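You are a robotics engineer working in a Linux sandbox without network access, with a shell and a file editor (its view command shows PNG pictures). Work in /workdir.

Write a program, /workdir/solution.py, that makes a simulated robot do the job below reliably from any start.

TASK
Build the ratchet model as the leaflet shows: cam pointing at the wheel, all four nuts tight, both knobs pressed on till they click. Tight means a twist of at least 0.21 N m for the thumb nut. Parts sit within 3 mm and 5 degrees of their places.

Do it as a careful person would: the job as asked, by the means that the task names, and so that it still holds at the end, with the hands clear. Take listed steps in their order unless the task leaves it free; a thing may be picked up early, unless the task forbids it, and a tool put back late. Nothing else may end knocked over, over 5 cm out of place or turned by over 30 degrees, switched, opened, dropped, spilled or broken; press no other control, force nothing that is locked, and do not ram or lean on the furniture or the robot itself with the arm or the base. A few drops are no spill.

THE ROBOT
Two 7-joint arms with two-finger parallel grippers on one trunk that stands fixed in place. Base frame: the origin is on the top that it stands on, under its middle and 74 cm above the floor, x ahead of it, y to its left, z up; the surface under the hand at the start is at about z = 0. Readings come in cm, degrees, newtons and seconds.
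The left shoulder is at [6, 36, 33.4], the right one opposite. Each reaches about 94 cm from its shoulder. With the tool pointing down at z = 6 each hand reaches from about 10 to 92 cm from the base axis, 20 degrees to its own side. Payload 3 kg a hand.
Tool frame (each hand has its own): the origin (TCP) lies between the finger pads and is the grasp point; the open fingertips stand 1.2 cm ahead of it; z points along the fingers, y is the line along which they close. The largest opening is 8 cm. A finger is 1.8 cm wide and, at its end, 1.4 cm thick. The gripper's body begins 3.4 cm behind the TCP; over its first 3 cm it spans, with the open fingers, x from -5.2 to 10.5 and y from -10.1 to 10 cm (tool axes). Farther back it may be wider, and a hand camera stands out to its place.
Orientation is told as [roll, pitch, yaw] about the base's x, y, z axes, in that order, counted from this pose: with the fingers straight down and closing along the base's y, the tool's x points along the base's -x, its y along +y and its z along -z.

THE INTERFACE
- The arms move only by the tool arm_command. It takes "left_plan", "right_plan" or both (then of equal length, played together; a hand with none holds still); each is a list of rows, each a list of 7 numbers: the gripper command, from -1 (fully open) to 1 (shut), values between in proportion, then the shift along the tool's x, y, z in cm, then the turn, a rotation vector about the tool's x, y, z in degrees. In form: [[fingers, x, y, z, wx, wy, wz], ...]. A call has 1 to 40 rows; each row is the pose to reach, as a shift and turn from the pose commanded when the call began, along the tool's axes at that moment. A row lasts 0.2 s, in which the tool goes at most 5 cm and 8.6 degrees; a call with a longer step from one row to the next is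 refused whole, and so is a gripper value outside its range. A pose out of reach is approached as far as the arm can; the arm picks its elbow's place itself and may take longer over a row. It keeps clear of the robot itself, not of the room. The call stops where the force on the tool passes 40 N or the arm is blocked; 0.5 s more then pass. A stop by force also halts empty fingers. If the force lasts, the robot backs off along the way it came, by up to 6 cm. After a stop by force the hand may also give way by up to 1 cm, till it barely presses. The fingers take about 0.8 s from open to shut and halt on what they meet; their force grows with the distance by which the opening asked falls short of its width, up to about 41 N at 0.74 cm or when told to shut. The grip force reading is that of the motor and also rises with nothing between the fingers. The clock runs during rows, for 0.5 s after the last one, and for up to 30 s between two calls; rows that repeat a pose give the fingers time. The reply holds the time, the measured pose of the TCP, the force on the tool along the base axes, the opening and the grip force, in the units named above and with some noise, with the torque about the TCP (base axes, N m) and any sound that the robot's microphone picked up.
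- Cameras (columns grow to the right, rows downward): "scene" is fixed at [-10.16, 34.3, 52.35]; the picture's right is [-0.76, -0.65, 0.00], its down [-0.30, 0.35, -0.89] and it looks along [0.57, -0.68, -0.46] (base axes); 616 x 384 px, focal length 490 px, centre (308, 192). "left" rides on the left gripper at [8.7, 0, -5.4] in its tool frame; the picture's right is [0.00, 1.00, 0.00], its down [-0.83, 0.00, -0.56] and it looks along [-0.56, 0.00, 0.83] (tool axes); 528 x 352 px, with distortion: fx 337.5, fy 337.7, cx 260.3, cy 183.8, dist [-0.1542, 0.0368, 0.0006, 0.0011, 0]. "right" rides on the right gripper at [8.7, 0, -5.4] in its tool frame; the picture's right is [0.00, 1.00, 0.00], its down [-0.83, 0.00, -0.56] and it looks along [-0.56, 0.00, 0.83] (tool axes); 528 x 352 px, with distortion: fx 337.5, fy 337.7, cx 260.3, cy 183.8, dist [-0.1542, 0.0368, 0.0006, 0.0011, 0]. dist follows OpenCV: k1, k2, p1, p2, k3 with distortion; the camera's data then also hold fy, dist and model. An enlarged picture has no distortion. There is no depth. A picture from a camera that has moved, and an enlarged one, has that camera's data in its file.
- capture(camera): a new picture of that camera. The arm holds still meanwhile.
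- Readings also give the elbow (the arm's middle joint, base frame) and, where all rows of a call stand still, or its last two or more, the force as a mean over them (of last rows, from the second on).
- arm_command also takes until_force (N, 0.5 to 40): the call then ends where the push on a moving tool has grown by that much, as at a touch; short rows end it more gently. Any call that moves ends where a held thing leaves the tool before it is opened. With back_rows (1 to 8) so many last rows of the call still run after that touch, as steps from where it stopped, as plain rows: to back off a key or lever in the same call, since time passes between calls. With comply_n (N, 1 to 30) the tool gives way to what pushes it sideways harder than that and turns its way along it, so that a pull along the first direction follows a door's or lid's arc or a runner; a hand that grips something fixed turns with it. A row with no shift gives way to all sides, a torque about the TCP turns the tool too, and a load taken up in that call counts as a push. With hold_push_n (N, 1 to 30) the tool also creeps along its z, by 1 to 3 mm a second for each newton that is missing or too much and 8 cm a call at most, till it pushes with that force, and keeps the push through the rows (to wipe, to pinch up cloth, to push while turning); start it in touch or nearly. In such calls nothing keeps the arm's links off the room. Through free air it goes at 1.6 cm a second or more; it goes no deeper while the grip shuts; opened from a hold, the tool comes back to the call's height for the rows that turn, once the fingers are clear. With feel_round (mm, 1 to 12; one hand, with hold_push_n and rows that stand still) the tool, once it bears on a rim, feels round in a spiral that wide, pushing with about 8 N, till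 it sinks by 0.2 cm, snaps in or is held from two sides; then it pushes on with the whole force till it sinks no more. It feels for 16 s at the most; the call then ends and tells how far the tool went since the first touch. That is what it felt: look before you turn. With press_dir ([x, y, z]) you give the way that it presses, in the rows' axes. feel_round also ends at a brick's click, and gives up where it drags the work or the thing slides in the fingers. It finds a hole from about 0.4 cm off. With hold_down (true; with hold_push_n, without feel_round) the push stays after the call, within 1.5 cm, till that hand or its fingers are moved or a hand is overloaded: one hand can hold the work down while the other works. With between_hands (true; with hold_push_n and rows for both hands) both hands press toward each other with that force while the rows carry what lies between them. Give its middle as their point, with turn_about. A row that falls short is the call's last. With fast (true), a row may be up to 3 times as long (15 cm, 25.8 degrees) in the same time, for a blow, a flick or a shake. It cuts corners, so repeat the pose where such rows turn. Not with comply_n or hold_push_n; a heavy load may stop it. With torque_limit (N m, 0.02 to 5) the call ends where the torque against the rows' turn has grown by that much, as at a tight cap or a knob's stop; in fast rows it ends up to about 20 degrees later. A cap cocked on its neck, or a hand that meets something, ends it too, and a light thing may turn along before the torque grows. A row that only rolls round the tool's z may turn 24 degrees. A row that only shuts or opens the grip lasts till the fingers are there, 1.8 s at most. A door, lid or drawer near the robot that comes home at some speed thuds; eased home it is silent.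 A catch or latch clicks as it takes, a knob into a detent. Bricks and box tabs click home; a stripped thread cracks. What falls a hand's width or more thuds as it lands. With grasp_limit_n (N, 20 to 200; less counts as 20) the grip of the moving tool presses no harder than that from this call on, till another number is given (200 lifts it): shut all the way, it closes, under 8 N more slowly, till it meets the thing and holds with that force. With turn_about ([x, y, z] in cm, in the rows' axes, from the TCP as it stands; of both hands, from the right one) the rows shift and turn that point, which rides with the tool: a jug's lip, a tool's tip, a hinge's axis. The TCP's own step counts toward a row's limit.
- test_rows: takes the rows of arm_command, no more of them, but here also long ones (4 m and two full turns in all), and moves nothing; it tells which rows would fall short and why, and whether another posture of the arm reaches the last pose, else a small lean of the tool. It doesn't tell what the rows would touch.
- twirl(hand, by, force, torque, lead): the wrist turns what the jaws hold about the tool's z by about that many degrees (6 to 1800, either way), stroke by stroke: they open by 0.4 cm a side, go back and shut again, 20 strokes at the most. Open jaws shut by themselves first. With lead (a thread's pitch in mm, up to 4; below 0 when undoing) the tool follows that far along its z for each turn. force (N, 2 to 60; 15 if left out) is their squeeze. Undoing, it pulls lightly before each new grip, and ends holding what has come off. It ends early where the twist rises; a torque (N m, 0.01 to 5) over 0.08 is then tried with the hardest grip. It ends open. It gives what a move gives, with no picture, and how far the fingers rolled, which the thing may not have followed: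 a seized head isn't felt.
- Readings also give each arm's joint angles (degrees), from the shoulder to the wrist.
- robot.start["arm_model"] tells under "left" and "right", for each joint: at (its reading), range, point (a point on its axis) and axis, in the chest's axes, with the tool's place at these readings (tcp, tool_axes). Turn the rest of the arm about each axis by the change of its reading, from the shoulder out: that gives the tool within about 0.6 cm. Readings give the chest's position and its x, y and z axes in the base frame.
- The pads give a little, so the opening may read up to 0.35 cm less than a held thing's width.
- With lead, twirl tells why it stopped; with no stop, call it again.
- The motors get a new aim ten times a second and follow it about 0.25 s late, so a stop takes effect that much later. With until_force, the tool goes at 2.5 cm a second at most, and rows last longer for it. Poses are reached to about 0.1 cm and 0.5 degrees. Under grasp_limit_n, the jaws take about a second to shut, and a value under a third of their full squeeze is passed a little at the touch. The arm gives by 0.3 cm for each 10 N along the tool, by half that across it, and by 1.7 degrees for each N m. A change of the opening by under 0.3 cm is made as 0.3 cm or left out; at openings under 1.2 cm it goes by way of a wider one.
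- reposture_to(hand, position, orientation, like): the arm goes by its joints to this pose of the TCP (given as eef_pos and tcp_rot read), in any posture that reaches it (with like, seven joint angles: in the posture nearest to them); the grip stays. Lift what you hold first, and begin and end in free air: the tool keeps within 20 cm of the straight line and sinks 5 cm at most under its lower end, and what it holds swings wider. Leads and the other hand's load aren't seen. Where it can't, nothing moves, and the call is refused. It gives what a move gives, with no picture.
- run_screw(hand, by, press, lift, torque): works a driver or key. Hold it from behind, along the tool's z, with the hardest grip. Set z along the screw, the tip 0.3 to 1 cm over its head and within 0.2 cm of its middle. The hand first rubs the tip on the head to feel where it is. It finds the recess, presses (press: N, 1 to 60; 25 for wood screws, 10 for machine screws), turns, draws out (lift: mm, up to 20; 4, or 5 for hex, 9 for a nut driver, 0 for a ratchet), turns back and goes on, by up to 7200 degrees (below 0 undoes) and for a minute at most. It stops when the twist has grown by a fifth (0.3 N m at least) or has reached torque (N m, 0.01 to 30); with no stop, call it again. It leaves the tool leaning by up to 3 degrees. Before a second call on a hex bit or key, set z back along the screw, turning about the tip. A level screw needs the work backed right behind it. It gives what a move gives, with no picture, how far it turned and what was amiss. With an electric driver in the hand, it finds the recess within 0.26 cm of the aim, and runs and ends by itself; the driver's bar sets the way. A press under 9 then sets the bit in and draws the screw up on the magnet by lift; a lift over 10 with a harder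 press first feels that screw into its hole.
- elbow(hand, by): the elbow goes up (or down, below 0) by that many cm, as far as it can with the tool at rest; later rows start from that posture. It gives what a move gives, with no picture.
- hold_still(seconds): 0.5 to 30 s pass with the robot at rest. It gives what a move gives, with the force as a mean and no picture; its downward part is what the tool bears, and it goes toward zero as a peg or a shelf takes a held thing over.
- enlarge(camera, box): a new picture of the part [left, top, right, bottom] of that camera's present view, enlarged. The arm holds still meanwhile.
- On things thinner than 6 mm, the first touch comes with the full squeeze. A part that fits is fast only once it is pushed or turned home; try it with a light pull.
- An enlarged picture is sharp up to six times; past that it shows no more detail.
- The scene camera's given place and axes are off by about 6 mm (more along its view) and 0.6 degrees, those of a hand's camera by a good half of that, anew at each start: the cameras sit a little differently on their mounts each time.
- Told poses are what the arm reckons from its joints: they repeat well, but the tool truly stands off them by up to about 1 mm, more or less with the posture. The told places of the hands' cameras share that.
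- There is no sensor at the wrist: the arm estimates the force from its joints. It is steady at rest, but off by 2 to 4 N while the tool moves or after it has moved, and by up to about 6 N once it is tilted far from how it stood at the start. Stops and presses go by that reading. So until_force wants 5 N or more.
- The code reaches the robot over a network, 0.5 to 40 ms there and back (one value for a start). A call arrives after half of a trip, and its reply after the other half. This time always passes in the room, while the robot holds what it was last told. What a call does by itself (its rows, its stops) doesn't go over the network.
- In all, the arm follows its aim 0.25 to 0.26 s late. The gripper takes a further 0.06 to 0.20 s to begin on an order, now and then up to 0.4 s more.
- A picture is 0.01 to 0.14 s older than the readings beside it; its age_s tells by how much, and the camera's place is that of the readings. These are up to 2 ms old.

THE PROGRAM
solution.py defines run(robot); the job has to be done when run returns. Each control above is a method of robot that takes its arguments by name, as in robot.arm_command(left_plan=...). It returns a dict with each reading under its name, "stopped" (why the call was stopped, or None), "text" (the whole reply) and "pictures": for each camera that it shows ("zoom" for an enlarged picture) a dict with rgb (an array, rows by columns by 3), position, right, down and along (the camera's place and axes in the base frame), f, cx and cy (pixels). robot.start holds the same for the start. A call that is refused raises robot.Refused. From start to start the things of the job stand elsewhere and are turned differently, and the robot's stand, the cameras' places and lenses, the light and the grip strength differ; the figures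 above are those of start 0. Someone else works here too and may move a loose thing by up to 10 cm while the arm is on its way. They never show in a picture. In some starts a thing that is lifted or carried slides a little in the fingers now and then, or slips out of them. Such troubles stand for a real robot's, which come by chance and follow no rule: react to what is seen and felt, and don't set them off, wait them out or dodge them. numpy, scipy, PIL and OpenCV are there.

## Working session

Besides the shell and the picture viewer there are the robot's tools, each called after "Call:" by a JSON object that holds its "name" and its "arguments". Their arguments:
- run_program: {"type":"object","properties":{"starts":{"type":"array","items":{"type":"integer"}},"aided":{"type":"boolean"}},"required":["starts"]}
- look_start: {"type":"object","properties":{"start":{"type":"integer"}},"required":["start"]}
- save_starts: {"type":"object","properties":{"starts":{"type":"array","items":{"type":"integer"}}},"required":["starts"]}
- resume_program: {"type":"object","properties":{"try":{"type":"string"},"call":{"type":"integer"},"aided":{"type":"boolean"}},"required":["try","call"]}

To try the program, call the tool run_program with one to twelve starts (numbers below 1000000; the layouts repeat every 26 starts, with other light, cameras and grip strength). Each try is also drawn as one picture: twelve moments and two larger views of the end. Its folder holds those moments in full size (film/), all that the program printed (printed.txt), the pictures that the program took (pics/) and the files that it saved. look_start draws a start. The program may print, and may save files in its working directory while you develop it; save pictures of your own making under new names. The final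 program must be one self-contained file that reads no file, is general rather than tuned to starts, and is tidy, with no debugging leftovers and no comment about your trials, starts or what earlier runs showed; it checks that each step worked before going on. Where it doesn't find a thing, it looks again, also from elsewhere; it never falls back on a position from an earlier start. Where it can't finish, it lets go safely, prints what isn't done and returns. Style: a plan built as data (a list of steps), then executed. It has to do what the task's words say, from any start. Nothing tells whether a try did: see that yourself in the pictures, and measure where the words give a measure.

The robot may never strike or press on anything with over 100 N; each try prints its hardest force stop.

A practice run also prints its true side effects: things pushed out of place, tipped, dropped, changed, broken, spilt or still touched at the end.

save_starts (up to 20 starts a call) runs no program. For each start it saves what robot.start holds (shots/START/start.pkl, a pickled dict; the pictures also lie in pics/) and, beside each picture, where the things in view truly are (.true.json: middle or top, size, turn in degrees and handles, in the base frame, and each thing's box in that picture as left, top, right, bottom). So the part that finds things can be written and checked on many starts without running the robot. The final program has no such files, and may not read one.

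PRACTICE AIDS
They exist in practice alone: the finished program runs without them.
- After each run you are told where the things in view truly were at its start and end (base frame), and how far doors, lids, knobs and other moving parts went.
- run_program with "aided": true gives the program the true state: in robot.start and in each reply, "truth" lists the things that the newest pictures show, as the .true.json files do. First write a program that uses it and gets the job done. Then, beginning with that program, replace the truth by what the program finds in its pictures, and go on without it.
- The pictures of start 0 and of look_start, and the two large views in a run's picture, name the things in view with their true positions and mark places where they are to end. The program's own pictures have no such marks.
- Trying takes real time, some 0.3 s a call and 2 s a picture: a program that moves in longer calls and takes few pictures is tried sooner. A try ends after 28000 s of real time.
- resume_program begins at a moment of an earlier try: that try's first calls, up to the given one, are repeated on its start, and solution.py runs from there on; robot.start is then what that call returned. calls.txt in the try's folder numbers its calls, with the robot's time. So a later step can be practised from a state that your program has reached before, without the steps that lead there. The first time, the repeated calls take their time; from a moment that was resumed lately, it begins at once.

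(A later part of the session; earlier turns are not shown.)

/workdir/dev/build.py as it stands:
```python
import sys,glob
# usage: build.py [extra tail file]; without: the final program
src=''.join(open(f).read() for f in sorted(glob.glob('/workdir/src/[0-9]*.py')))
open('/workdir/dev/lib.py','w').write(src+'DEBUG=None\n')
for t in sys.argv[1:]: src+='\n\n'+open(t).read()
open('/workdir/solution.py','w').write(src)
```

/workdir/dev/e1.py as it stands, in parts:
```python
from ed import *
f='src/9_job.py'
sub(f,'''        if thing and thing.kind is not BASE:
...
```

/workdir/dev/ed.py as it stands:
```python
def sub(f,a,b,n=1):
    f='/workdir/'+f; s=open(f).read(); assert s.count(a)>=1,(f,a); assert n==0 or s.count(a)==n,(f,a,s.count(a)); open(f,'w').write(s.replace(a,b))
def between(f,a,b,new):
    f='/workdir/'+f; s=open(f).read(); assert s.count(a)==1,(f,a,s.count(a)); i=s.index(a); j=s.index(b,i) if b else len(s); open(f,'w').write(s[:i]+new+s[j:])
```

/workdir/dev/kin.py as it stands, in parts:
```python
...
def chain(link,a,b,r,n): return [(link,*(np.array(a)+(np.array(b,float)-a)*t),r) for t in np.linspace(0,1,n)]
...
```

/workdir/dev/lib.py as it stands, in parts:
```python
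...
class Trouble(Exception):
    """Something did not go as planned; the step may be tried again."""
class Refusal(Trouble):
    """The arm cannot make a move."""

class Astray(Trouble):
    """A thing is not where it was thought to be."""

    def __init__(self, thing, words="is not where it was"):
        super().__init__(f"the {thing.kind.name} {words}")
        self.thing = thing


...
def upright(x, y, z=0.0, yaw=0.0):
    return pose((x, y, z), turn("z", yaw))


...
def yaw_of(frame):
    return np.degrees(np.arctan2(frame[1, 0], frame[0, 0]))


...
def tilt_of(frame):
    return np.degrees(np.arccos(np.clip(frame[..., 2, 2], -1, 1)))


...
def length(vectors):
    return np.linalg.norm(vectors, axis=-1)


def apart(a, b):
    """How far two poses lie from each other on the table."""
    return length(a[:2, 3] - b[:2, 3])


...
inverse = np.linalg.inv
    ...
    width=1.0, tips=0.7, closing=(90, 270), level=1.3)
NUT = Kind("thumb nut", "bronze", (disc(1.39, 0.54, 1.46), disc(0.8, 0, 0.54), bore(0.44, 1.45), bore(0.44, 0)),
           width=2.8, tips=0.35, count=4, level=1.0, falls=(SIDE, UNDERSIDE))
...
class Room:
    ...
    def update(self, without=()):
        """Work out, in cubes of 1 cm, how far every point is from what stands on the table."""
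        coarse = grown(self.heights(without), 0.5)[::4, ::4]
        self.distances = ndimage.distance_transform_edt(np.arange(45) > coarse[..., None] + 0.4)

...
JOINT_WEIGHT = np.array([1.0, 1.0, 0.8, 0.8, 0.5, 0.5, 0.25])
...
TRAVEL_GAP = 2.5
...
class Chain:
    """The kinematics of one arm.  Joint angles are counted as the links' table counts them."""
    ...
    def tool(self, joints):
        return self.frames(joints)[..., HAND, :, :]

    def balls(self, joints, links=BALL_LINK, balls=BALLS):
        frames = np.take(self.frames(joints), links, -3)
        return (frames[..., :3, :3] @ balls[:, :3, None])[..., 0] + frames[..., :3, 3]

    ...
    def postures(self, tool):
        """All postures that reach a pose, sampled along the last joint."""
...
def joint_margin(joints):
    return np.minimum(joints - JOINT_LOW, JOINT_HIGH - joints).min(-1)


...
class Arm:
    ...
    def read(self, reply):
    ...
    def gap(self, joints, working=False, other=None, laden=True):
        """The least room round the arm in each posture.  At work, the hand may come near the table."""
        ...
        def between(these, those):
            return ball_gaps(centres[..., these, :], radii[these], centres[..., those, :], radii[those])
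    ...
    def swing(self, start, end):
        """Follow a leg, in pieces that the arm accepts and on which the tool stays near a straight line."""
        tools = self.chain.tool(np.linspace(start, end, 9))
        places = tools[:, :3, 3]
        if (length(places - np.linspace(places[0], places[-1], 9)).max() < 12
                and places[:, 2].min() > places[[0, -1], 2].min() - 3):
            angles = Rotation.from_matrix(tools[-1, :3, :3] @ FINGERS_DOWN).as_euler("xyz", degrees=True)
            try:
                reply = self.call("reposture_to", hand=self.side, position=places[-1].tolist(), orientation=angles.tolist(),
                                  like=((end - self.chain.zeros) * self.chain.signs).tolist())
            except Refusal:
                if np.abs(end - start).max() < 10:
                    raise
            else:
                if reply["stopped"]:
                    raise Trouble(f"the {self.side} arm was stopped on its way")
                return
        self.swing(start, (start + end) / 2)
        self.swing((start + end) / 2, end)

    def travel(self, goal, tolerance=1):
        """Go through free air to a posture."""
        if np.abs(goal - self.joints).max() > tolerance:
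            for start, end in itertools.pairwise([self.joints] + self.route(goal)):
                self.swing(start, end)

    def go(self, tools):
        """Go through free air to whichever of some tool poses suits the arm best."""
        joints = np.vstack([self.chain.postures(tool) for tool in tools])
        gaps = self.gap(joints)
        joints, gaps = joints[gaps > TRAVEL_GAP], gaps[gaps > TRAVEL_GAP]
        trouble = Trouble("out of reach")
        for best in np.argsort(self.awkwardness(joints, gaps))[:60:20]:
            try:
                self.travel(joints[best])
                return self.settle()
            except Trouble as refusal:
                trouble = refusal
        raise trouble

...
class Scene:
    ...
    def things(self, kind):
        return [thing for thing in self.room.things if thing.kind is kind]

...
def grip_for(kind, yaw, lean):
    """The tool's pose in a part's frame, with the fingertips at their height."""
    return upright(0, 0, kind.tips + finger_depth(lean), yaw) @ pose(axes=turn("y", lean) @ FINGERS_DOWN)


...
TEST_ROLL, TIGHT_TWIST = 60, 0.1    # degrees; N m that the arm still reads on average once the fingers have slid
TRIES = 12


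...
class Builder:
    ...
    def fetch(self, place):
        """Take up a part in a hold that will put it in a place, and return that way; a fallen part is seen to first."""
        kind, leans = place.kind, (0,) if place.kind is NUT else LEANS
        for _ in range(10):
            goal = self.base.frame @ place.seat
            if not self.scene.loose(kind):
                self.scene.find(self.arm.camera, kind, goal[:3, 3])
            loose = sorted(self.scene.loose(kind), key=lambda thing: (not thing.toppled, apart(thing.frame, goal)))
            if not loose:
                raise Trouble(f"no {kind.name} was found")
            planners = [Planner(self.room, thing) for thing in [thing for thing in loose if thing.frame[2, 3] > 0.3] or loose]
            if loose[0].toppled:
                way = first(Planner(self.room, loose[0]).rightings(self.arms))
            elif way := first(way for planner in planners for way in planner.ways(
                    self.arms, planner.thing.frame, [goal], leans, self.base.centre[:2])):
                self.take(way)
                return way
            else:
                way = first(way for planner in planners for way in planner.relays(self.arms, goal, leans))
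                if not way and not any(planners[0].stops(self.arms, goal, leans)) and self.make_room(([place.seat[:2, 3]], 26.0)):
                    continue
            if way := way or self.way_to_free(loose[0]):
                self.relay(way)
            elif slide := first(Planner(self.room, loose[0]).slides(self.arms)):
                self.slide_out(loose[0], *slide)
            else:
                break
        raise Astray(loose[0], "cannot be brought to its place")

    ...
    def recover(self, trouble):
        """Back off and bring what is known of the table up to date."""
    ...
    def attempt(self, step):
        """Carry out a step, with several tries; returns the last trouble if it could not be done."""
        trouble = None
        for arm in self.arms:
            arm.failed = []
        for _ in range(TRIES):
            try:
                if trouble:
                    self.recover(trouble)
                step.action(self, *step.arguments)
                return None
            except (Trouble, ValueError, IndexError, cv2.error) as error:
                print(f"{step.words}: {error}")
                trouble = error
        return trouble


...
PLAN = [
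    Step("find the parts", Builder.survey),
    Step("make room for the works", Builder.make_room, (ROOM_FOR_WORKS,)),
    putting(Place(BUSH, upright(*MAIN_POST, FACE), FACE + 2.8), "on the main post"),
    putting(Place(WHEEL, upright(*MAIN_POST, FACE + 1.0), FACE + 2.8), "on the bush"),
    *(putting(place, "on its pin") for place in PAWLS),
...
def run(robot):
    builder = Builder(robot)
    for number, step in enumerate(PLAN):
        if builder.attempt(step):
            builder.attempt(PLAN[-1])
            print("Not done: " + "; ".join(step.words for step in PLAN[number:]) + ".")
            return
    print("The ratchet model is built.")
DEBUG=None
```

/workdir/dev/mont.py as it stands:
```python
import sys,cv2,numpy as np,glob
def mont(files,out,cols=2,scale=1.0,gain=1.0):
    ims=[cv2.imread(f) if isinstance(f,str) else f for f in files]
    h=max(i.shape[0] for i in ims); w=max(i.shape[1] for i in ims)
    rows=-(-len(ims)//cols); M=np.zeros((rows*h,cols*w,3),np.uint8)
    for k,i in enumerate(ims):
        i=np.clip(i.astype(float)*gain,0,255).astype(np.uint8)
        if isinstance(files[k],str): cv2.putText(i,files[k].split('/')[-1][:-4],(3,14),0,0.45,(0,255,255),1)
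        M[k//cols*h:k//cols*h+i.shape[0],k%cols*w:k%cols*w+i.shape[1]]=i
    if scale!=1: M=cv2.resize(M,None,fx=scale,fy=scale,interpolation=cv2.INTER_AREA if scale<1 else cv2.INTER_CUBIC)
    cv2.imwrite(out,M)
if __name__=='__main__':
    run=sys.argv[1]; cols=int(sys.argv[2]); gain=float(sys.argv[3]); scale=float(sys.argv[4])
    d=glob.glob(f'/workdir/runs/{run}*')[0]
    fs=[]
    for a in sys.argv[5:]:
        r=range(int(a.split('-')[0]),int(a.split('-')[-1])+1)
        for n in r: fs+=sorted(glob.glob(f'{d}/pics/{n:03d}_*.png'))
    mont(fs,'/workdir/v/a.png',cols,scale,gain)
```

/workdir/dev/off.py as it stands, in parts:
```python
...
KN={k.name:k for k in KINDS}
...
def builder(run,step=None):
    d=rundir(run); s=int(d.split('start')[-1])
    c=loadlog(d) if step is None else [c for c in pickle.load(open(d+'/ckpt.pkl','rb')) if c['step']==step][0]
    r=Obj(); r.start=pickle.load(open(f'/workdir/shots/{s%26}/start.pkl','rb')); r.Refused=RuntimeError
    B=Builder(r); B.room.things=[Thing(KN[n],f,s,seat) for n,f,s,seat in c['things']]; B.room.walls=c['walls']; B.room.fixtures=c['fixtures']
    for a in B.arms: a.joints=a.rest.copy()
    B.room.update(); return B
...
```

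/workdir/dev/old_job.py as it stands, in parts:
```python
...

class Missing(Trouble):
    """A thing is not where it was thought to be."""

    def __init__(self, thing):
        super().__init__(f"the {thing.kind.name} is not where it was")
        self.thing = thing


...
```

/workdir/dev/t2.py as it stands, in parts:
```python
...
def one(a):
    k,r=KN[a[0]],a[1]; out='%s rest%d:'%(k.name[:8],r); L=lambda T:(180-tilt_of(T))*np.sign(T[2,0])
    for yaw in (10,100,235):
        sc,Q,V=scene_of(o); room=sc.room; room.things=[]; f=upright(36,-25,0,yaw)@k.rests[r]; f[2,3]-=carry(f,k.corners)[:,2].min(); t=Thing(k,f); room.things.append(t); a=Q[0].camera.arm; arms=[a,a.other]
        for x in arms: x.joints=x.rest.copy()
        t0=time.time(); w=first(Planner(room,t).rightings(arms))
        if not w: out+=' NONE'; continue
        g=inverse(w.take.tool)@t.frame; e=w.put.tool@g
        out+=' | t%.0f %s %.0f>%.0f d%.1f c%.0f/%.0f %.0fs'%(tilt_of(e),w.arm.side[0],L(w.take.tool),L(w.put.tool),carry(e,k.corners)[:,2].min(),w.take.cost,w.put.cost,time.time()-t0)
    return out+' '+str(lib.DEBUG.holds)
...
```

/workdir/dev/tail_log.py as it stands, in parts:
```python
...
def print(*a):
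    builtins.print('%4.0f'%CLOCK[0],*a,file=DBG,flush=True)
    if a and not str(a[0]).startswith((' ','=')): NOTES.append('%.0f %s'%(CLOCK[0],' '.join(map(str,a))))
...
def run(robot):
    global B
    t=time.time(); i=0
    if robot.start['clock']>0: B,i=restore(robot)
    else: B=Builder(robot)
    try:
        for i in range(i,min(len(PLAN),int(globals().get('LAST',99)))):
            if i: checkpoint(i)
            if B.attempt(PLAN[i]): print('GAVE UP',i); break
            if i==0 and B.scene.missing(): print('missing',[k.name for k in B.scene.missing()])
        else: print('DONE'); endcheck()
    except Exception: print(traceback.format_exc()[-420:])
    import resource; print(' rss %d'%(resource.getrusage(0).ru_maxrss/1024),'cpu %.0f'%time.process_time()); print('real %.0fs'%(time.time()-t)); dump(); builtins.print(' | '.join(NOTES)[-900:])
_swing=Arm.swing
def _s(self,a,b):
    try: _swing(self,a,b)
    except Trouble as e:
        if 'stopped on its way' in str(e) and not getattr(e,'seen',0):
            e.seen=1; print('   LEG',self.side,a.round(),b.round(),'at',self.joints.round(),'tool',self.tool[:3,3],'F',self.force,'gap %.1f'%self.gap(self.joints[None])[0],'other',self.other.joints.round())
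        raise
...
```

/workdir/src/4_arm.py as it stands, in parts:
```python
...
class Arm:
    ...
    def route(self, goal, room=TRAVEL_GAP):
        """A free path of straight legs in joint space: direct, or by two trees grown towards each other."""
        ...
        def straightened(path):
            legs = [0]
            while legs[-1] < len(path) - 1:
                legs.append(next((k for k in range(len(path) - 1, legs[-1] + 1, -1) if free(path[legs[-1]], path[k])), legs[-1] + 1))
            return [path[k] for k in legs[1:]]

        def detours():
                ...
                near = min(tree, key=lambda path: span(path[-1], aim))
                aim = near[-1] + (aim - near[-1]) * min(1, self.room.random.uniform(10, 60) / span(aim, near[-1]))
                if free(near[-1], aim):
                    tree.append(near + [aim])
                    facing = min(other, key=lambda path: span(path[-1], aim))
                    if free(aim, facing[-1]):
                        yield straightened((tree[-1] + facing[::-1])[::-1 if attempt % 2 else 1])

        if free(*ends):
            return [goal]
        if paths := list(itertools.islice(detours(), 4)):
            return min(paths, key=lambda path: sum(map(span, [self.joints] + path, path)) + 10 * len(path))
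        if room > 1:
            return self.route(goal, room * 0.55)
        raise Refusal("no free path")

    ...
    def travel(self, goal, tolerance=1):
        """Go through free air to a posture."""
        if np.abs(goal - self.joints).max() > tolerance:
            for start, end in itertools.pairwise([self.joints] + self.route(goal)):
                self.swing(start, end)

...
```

```bash
cd /workdir/dev; sed -n 40,200p off.py | grep -A16 "def builder"; cat > _c.py <<'E'
# recorded carries with their rooms
import pickle,glob,numpy as np
from off import *
def carries(pattern='073_*'):
  for f in sorted(glob.glob('/workdir/runs/%s/log.pkl'%pattern)):
    L=pickle.load(open(f,'rb'))['legs']; CK=pickle.load(open(f.replace('log.pkl','ckpt.pkl'),'rb')); run=f.split('/')[-2]
    rows=[]; cur=None
    for side,t0,t1,q,g,e,o,w,load in L:
        if not load: cur=None; continue
        c=Chain(side); T=c.tool(np.linspace(q,e,12))
        if cur is None or cur['load']!=load or t0-cur['t']>8: cur=dict(load=load,z=[],tilt=[],run=run,n=0,a=q,side=side,t0=t0,other=o); rows.append(cur)
        cur['t']=t1; cur['z']+=list(T[:,2,3]); cur['tilt']+=list(180-tilt_of(T)); cur['n']+=1; cur['b']=g
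    for r in rows:
        ck=[c for c in CK if c['clock']<r['t0']]
        if not ck or abs(r['tilt'][0]-r['tilt'][-1])>3: continue
        B=builder(run,ck[-1]['step']); arm=B.arms[r['side']=='left']; arm.joints=r['a']; arm.other.joints=r['other']; arm.tool=arm.chain.tool(r['a'])
        kind=KN[r['load']]; ths=B.scene.things(kind)
        if not ths: continue
        th=min(ths,key=lambda t:apart(t.frame,arm.tool)); T=arm.tool
        lean=(180-tilt_of(T))*np.sign(T[2,0]); yaw=kind.closing[0] if kind.closing else 0
        gs=[grip_for(kind,y,l) for l in (lean,-lean) for y in (kind.closing or (0,))]
        g=min(gs,key=lambda g:tilt_of(T@inverse(g))); arm.grip=inverse(g); arm.load=th; th.frame=T@arm.grip; B.room.update([th])
        yield r,B,arm
E
cat > _a.py <<'E'
from _c import *
def span(a,b): return length((a-b)*JOINT_WEIGHT)
def level(self,goal,rise,mode,room=TRAVEL_GAP):
    ends=np.array([self.joints,goal]); end_gaps=self.gap(ends)-.3
    def fits(steps): return self.gap(steps)>=np.minimum(room,(end_gaps+0.05*span(steps[:,None],ends)).min(1))
    def free(a,b): return fits(np.linspace(a,b,int(span(a,b)/2)+2)).all()
    count=int(span(*ends)/20)+3
    loads=self.chain.tool(np.linspace(*ends,count))@self.grip
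    places=np.linspace(loads[0,:3,3],loads[-1,:3,3],count); places[:,2]+=rise*np.sin(np.linspace(0,np.pi,count))
    if mode==0: places[:,:2]=loads[:,:2,3]
    paths,costs=ends[:1,None],np.zeros(1)
    for k in range(1,count):
        joints=self.chain.postures(upright(*places[k],yaw_of(loads[k]))@inverse(self.grip)) if k<count-1 else ends[1:]
        joints=joints[span(joints[:,None],paths[:,-1]).min(1)<70]
        if len(joints): joints=joints[fits(joints)&((joint_margin(joints)>2)|(k==count-1))]
        if not len(joints): return None
        steps=costs+span(joints[:,None],paths[:,-1])**2
        paths,costs=np.concatenate([paths[steps.argmin(1)],joints[:,None]],1),steps.min(1)
    path=paths[0]
    return path if all(free(a,b) for a,b in itertools.pairwise(path)) else None
n=0;st={}
for r,B,arm in carries():
    T=arm.chain.tool(np.linspace(r['a'],r['b'],20))@arm.grip
    zt=max(r['z'])-max(r['z'][0],r['z'][-1]); tt=max(r['tilt'])-r['tilt'][0]
    if zt<5 and tt<15: st['fine']=st.get('fine',0)+1; continue
    t=time.time(); res='none'
    for mode,rise in ((0,1),(1,1),(0,5),(1,5)):
        p=level(arm,r['b'],rise,mode)
        if p is not None:
            T=arm.chain.tool(np.vstack([np.linspace(a,b,8) for a,b in itertools.pairwise(p)]))@arm.grip
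            res='m%d r%d'%(mode,rise)+(' bad' if tilt_of(T).max()>15 else ''); break
    st[res]=st.get(res,0)+1
    if res=='none' and r['load'] in('thumb nut','spacer'): print(r['run'][-2:],r['load'][:6],r['a'].round(),r['b'].round(),'%.0f %.0f'%(zt,tt))
print(st)
E
OMP_NUM_THREADS=1 timeout 550 python3 _a.py
```

```text
def builder(run,step=None):
    d=rundir(run); s=int(d.split('start')[-1])
    c=loadlog(d) if step is None else [c for c in pickle.load(open(d+'/ckpt.pkl','rb')) if c['step']==step][0]
    r=Obj(); r.start=pickle.load(open(f'/workdir/shots/{s%26}/start.pkl','rb')); r.Refused=RuntimeError
    B=Builder(r); B.room.things=[Thing(KN[n],f,s,seat) for n,f,s,seat in c['things']]; B.room.walls=c['walls']; B.room.fixtures=c['fixtures']
    for a in B.arms: a.joints=a.rest.copy()
    B.room.update(); return B
def rundir(run): return '/workdir/runs/'+run if os.path.isdir('/workdir/runs/'+run) else sorted(glob.glob('/workdir/runs/%s*'%run))[-1]
60 spacer [  35.    2.  -45. -152.    3.  153.  104.] [ -25.   10.   69. -148.  161.  209. -124.] 4 26
60 spacer [  17.   15.  -28. -134.   -9.  149.  134.] [  46.   12.    2. -132.   -1.  133. -135.] 33 30
60 thumb  [ -46.   12.   52. -146.  159.  208. -110.] [  61.    1.   -1. -156.    0.  157.  147.] 1 23
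60 thumb  [  51.   11.  -49. -146. -161.  207.  -89.] [  48.   11.   -0. -142.    0.  152. -150.] 5 29
61 spacer [  84.   83.  -86. -173.   57.   95.  -38.] [  45.   -3.   -1. -156.   49.  131.   81.] 18 35
61 thumb  [ -20.   -7.   -2. -167.   -1.  160.  -87.] [ -17.   13.   41. -143.  162.  208.  133.] 2 23
63 spacer [ -78.   12.   -3. -137.    1.  148.  -43.] [ -48.   35.  -27. -103.   21.  133.  156.] 12 3
63 spacer [  37.    8.    2. -146.   -2.  154.   78.] [ -54.   12.   44. -145.  160.  208.  -28.] 10 36
63 spacer [ -71.   10.   59. -160.  147.  197.  -56.] [  54.  -10.    0. -166.    0.  156.  144.] 18 33
63 spacer [ 101.   66.  -97. -168.   78.  112.  150.] [  39.    2.    2. -151.   -0.  153. -139.] 9 23
63 thumb  [ -40.   16.   44. -140.  159.  210.   99.] [  14.   -8.    3. -167.    1.  159.  -59.] 2 23
63 thumb  [ -20.    3.   14. -154.   -2.  156. -129.] [ -56.   13.   92. -158.  149.  206. -130.] 11 33
64 spacer [ -43.   -4.   -3. -158.   -1.  154.   86.] [ -40.    9.   83. -152.  162.  208.  -44.] 6 32
64 thumb  [ -31.   -6.   -1. -165.   -0.  160.  -86.] [ -31.    9.   69. -153.  161.  205.  -39.] 2 21
64 thumb  [  44.   78.  -90. -164.   86.  102.    0.] [  18.   -5.    6. -164.    1.  159. -147.] 9 32
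65 spacer [  12.    3.   -3. -149.    0.  152.   52.] [ -11.  -90.   88. -168.   88.   89.   61.] 14 11
65 spacer [ 127.   13.  -79. -150. -153.  210.  130.] [  -5.   -1.   15. -155.    1.  154. -162.] 0 26
65 spacer [  64.   81.  -93. -165.   84.   98. -110.] [ -99.   11.   90. -153.  157.  209. -161.] 3 71
65 thumb  [ -43.   -3.   -5. -161.   -1.  158.   72.] [  46.    8.  -68. -153. -161.  205.  150.] 1 22
65 thumb  [ -44.   20.   -1. -126.    0.  146.   75.] [  90.    8.  -84. -156. -160.  204. -122.] 38 65
67 spacer [  57.    8.  -44. -160. -159.  195.  -11.] [  39.   -9.   -2. -165.   -1.  155.  -73.] 1 23
68 spacer [  13.    9.   37. -157.  160.  197.   98.] [  33.   -5.   -1. -159.   -0.  155.  -41.] 4 28
68 spacer [  13.   -1.  -12. -155.   -0.  154.  -16.] [ -19.  -90.   88. -168.   88.   90.  -20.] 14 12
68 spacer [   1.   16.  -10. -130.    5.  146.   89.] [  49.   12.    1. -136.   -0.  148. -144.] 0 33
68 thumb  [  48.   14.  -44. -143. -159.  209.  -68.] [   7.   12.   44. -145.  162.  208. -127.] 22 58
68 thumb  [ -61.   17.   74. -150.  145.  209. -136.] [  51.   14.   -1. -136.    1.  150. -144.] 0 18
69 spacer [  72.   71.  -96. -167.   80.  107. -109.] [  40.    9.  -82. -152. -162.  208.  107.] 19 48
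69 thumb  [ -50.   -4.    1. -163.    0.  158.  -98.] [  30.    9.  -69. -153. -160.  205.  116.] 1 20
69 thumb  [ -50.   10.    0. -142.    0.  152.  -64.] [  80.    8.  -76. -154. -160.  205.  -94.] 4 27
70 spacer [ -63.    1.   -4. -155. -154.  208.  -75.] [  10.  -18.  -23. -169.  159.  197.   58.] 15 38
70 spacer [ -28.    3.   -5. -149.    1.  152.  116.] [ -38.    9.   65. -148.  162.  209.  -26.] 15 40
70 thumb  [ -37.   -9.   -4. -169.   -1.  160.  -93.] [ -87.    9.   84. -156.  159.  205. -159.] 1 18
70 thumb  [ -21.   12.  -73. -153. -155.  206.  -41.] [ -16.   11.   50. -147.  161.  207.  -18.] 17 41
71 thumb  [  46.   14.  -42. -142. -160.  209.  -42.] [  23.   10.   56. -150.  162.  206.  -58.] 12 50
71 thumb  [  99.   78.  -90. -164.   87.  101.  -79.] [  68.   -1.    7. -159.    0.  158.  147.] 11 36
73 spacer [ -24.   10.  -68. -148. -160.  210. -114.] [ -29.   -9.    0. -164.    0.  155.  -99.] 1 23
73 spacer [ -31.   25.   -4. -117.  -14.  149.  -72.] [ -18.   -2.    4. -159. -157.  209.  -91.] 11 22
73 spacer [-67.  52.  39. -95. -51. 141. -93.] [ -11.    8.   -0. -143. -155.  207.  -44.] 16 34
73 thumb  [ -46.   10.   -2. -143.    0.  153.  -93.] [  23.    9.  -66. -152. -160.  205.  115.] 2 23
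73 thumb  [  20.  -11.   26. -170.   13.  160. -116.] [  77.    8.  -77. -155. -161.  205.  -96.] 2 20
74 spacer [  -2.   -5.    0. -160.    1.  155.  -38.] [ -29.   10.   69. -149.  162.  209. -121.] 1 24
74 spacer [  -2.    4.  -12. -147.    2.  151.  136.] [  44.    9.   -1. -141.    0.  150. -135.] 11 1
74 thumb  [  69.   12.  -68. -151. -155.  207.  -22.] [ -14.   10.   54. -149.  161.  206. -134.] 10 47
74 thumb  [ -41.   12.   49. -146.  160.  207.   72.] [  40.   11.    2. -142.   -1.  152. -148.] 25 43
{'fine': 129, 'none': 100, 'm0 r1': 5, 'm1 r1': 3, 'm0 r5': 4}
```

```bash
cd /workdir/dev; cp -r ../src ../src_073; cat > _e.py <<'E'
from ed import *
sub('src/4_arm.py','''            return [path[k] for k in legs[1:]]
''','''            return np.array(path)[legs]

        def climb(path):
            """How high the load is swung, over what the ends of a path ask for."""
            heights = (self.chain.tool(np.linspace(path[:-1], path[1:], 8)) @ self.grip)[..., 2, 3]
            return heights.max() - max(heights[0, 0], heights[-1, -1])

        def effort(path):
            return span(path[:-1], path[1:]).sum() + 10 * len(path) + (10 * climb(path) if self.load else 0)

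        def lowered(path):
            """The path with its corners moved so that the load stays near the table."""
            if len(path) == 2 and climb(path) > 6:
                path = np.linspace(*path, 3)
            for _ in range(400):
                if len(path) == 2 or climb(path) < 4:
                    break
                k, trial = self.room.random.integers(1, len(path) - 1), path.copy()
                trial[k] += self.room.random.normal(0, 8, 7) + self.room.random.uniform(0, 0.2) * (path[k - 1] + path[k + 1] - 2 * path[k])
                if joint_margin(trial[k]) > 5 and effort(trial) < effort(path) and free(*trial[k - 1:k + 1]) and free(*trial[k:k + 2]):
                    path = trial
            return path
''')
sub('src/4_arm.py','''        if free(*ends):
            return [goal]
        if paths := list(itertools.islice(detours(), 4)):
            return min(paths, key=lambda path: sum(map(span, [self.joints] + path, path)) + 10 * len(path))
''','''        if paths := [ends] if free(*ends) else list(itertools.islice(detours(), 6)):
            return lowered(min(paths, key=effort)) if self.load else min(paths, key=effort)
''')
sub('src/4_arm.py','itertools.pairwise([self.joints] + self.route(goal))','itertools.pairwise(self.route(goal))')
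E
python3 _e.py; python3 build.py tail_log.py; cat > _a.py <<'E'
from _c import *
R=[]
for r,B,arm in carries():
    zt=max(r['z'])-max(r['z'][0],r['z'][-1]); tt=max(r['tilt'])-r['tilt'][0]
    if zt<5: continue
    t=time.time()
    try: p=arm.route(r['b'])
    except Refusal: print('refused'); continue
    T=arm.chain.tool(np.vstack([np.linspace(a,b,12) for a,b in itertools.pairwise(p)])); z=T[:,2,3]
    R.append((zt,z.max()-max(z[0],z[-1]),tt,tilt_of(T@arm.grip).max(),len(p),time.time()-t))
print(len(R)); print(np.percentile(R,[25,50,75,90,100],axis=0).round(1))
E
OMP_NUM_THREADS=1 timeout 550 python3 _a.py
```

```text
68
[[ 8.8  1.2 13.6 17.9  3.   0.4]
 [11.7  2.5 32.5 25.5  3.   0.6]
 [17.4  3.5 41.8 31.3  4.   1.4]
 [23.9  5.5 51.5 38.5  4.   1.7]
 [45.1 10.8 72.3 63.   5.   5.2]]
```

```bash
cd /workdir/dev; cat > _e.py <<'E'
from ed import *
sub('src/4_arm.py','''        """Follow a leg, in pieces that the arm accepts and on which the tool stays near a straight line."""
''','''        """Follow a leg, in pieces that the arm accepts; tells whether the arm kept to it or picked a posture of its own."""
''')
sub('src/4_arm.py','''                return
        self.swing(start, (start + end) / 2)
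        self.swing((start + end) / 2, end)
''','''                return length(self.chain.balls(self.joints) - self.chain.balls(end)).max() < 7
        return self.swing(start, (start + end) / 2) and self.swing((start + end) / 2, end)
''')
between('src/4_arm.py','''        """Go through free air to a posture."""''','''    def go(self, tools):''','''        """Go through free air to a posture."""
        for _ in range(4):
            if (np.abs(goal - self.joints).max() <= tolerance
                    or all(self.swing(*leg) for leg in itertools.pairwise(self.route(goal)))):
                return
        raise Refusal(f"the {self.side} arm does not keep to its route")

''')
sub('src/1_basics.py','''class Astray(Trouble):''','''class Missing(Trouble):
    """The whole table has been searched for a part in vain."""


class Astray(Trouble):''')
sub('src/9_job.py','raise Trouble(f"no {kind.name} was found")','raise Missing(f"no {kind.name} was found")')
sub('src/9_job.py','TRIES = 12\n','TRIES, SEARCHES = 12, 3    # for each step\n')
sub('src/9_job.py','''        trouble = None
        for arm in self.arms:
            arm.failed = []
        for _ in range(TRIES):
            try:
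                if trouble:
                    self.recover(trouble)
                step.action(self, *step.arguments)
                return None
            except (Trouble, ValueError, IndexError, cv2.error) as error:
                print(f"{step.words}: {error}")
                trouble = error
        return trouble
''','''        troubles = []
        for arm in self.arms:
            arm.failed = []
        while len(troubles) < TRIES and sum(isinstance(trouble, Missing) for trouble in troubles) < SEARCHES:
            try:
                if troubles:
                    self.recover(troubles[-1])
                step.action(self, *step.arguments)
                return True
            except (Trouble, ValueError, IndexError, cv2.error) as trouble:
                print(f"{step.words}: {trouble}")
                troubles.append(trouble)
        return False
''')
sub('src/9_job.py','with several tries; returns the last trouble if it could not be done.','with several tries; tells whether it got done.')
sub('src/9_job.py','        if builder.attempt(step):','        if not builder.attempt(step):')
sub('dev/tail_log.py','if B.attempt(PLAN[i]):','if not B.attempt(PLAN[i]):')
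sub('dev/tail_log.py','''    try: _swing(self,a,b)
''','''    try:
        ok=_swing(self,a,b)
        if not ok: print('   STRAY',self.side,b.round(),'at',self.joints.round())
        return ok
''')
E
python3 _e.py; grep -n "def go" -B12 ../src/4_arm.py | head -30; cat > build.py <<'E'
import sys,glob,re
# usage: build.py [extra tail file]; without: the final program
src=''.join(open(f).read() for f in sorted(glob.glob('/workdir/src/[0-9]*.py')))
open('/workdir/dev/lib.py','w').write(src+'DEBUG=None\n')
if len(sys.argv)==1: src=re.sub(r'(?m)^ *if DEBUG:.*\n','',src)
for t in sys.argv[1:]: src+='\n\n'+open(t).read()
open('/workdir/solution.py','w').write(src)
E
python3 build.py; python3 -m pyflakes ../solution.py 2>&1 | head; grep -c DEBUG ../solution.py; awk 'length>130' ../solution.py | wc -l; awk 'length>120' ../solution.py | wc -l; wc ../solution.py; python3 build.py tail_log.py; python3 -c "import lib"
```

```text
331-                    raise Trouble(f"the {self.side} arm was stopped on its way")
332-                return length(self.chain.balls(self.joints) - self.chain.balls(end)).max() < 7
333-        return self.swing(start, (start + end) / 2) and self.swing((start + end) / 2, end)
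334-
335-    def travel(self, goal, tolerance=1):
336-        """Go through free air to a posture."""
337-        for _ in range(4):
338-            if (np.abs(goal - self.joints).max() <= tolerance
339-                    or all(self.swing(*leg) for leg in itertools.pairwise(self.route(goal)))):
340-                return
341-        raise Refusal(f"the {self.side} arm does not keep to its route")
342-
343:    def go(self, tools):
python3.13: No module named pyflakes
0
9
66
  2528  15847 133639 ../solution.py
```

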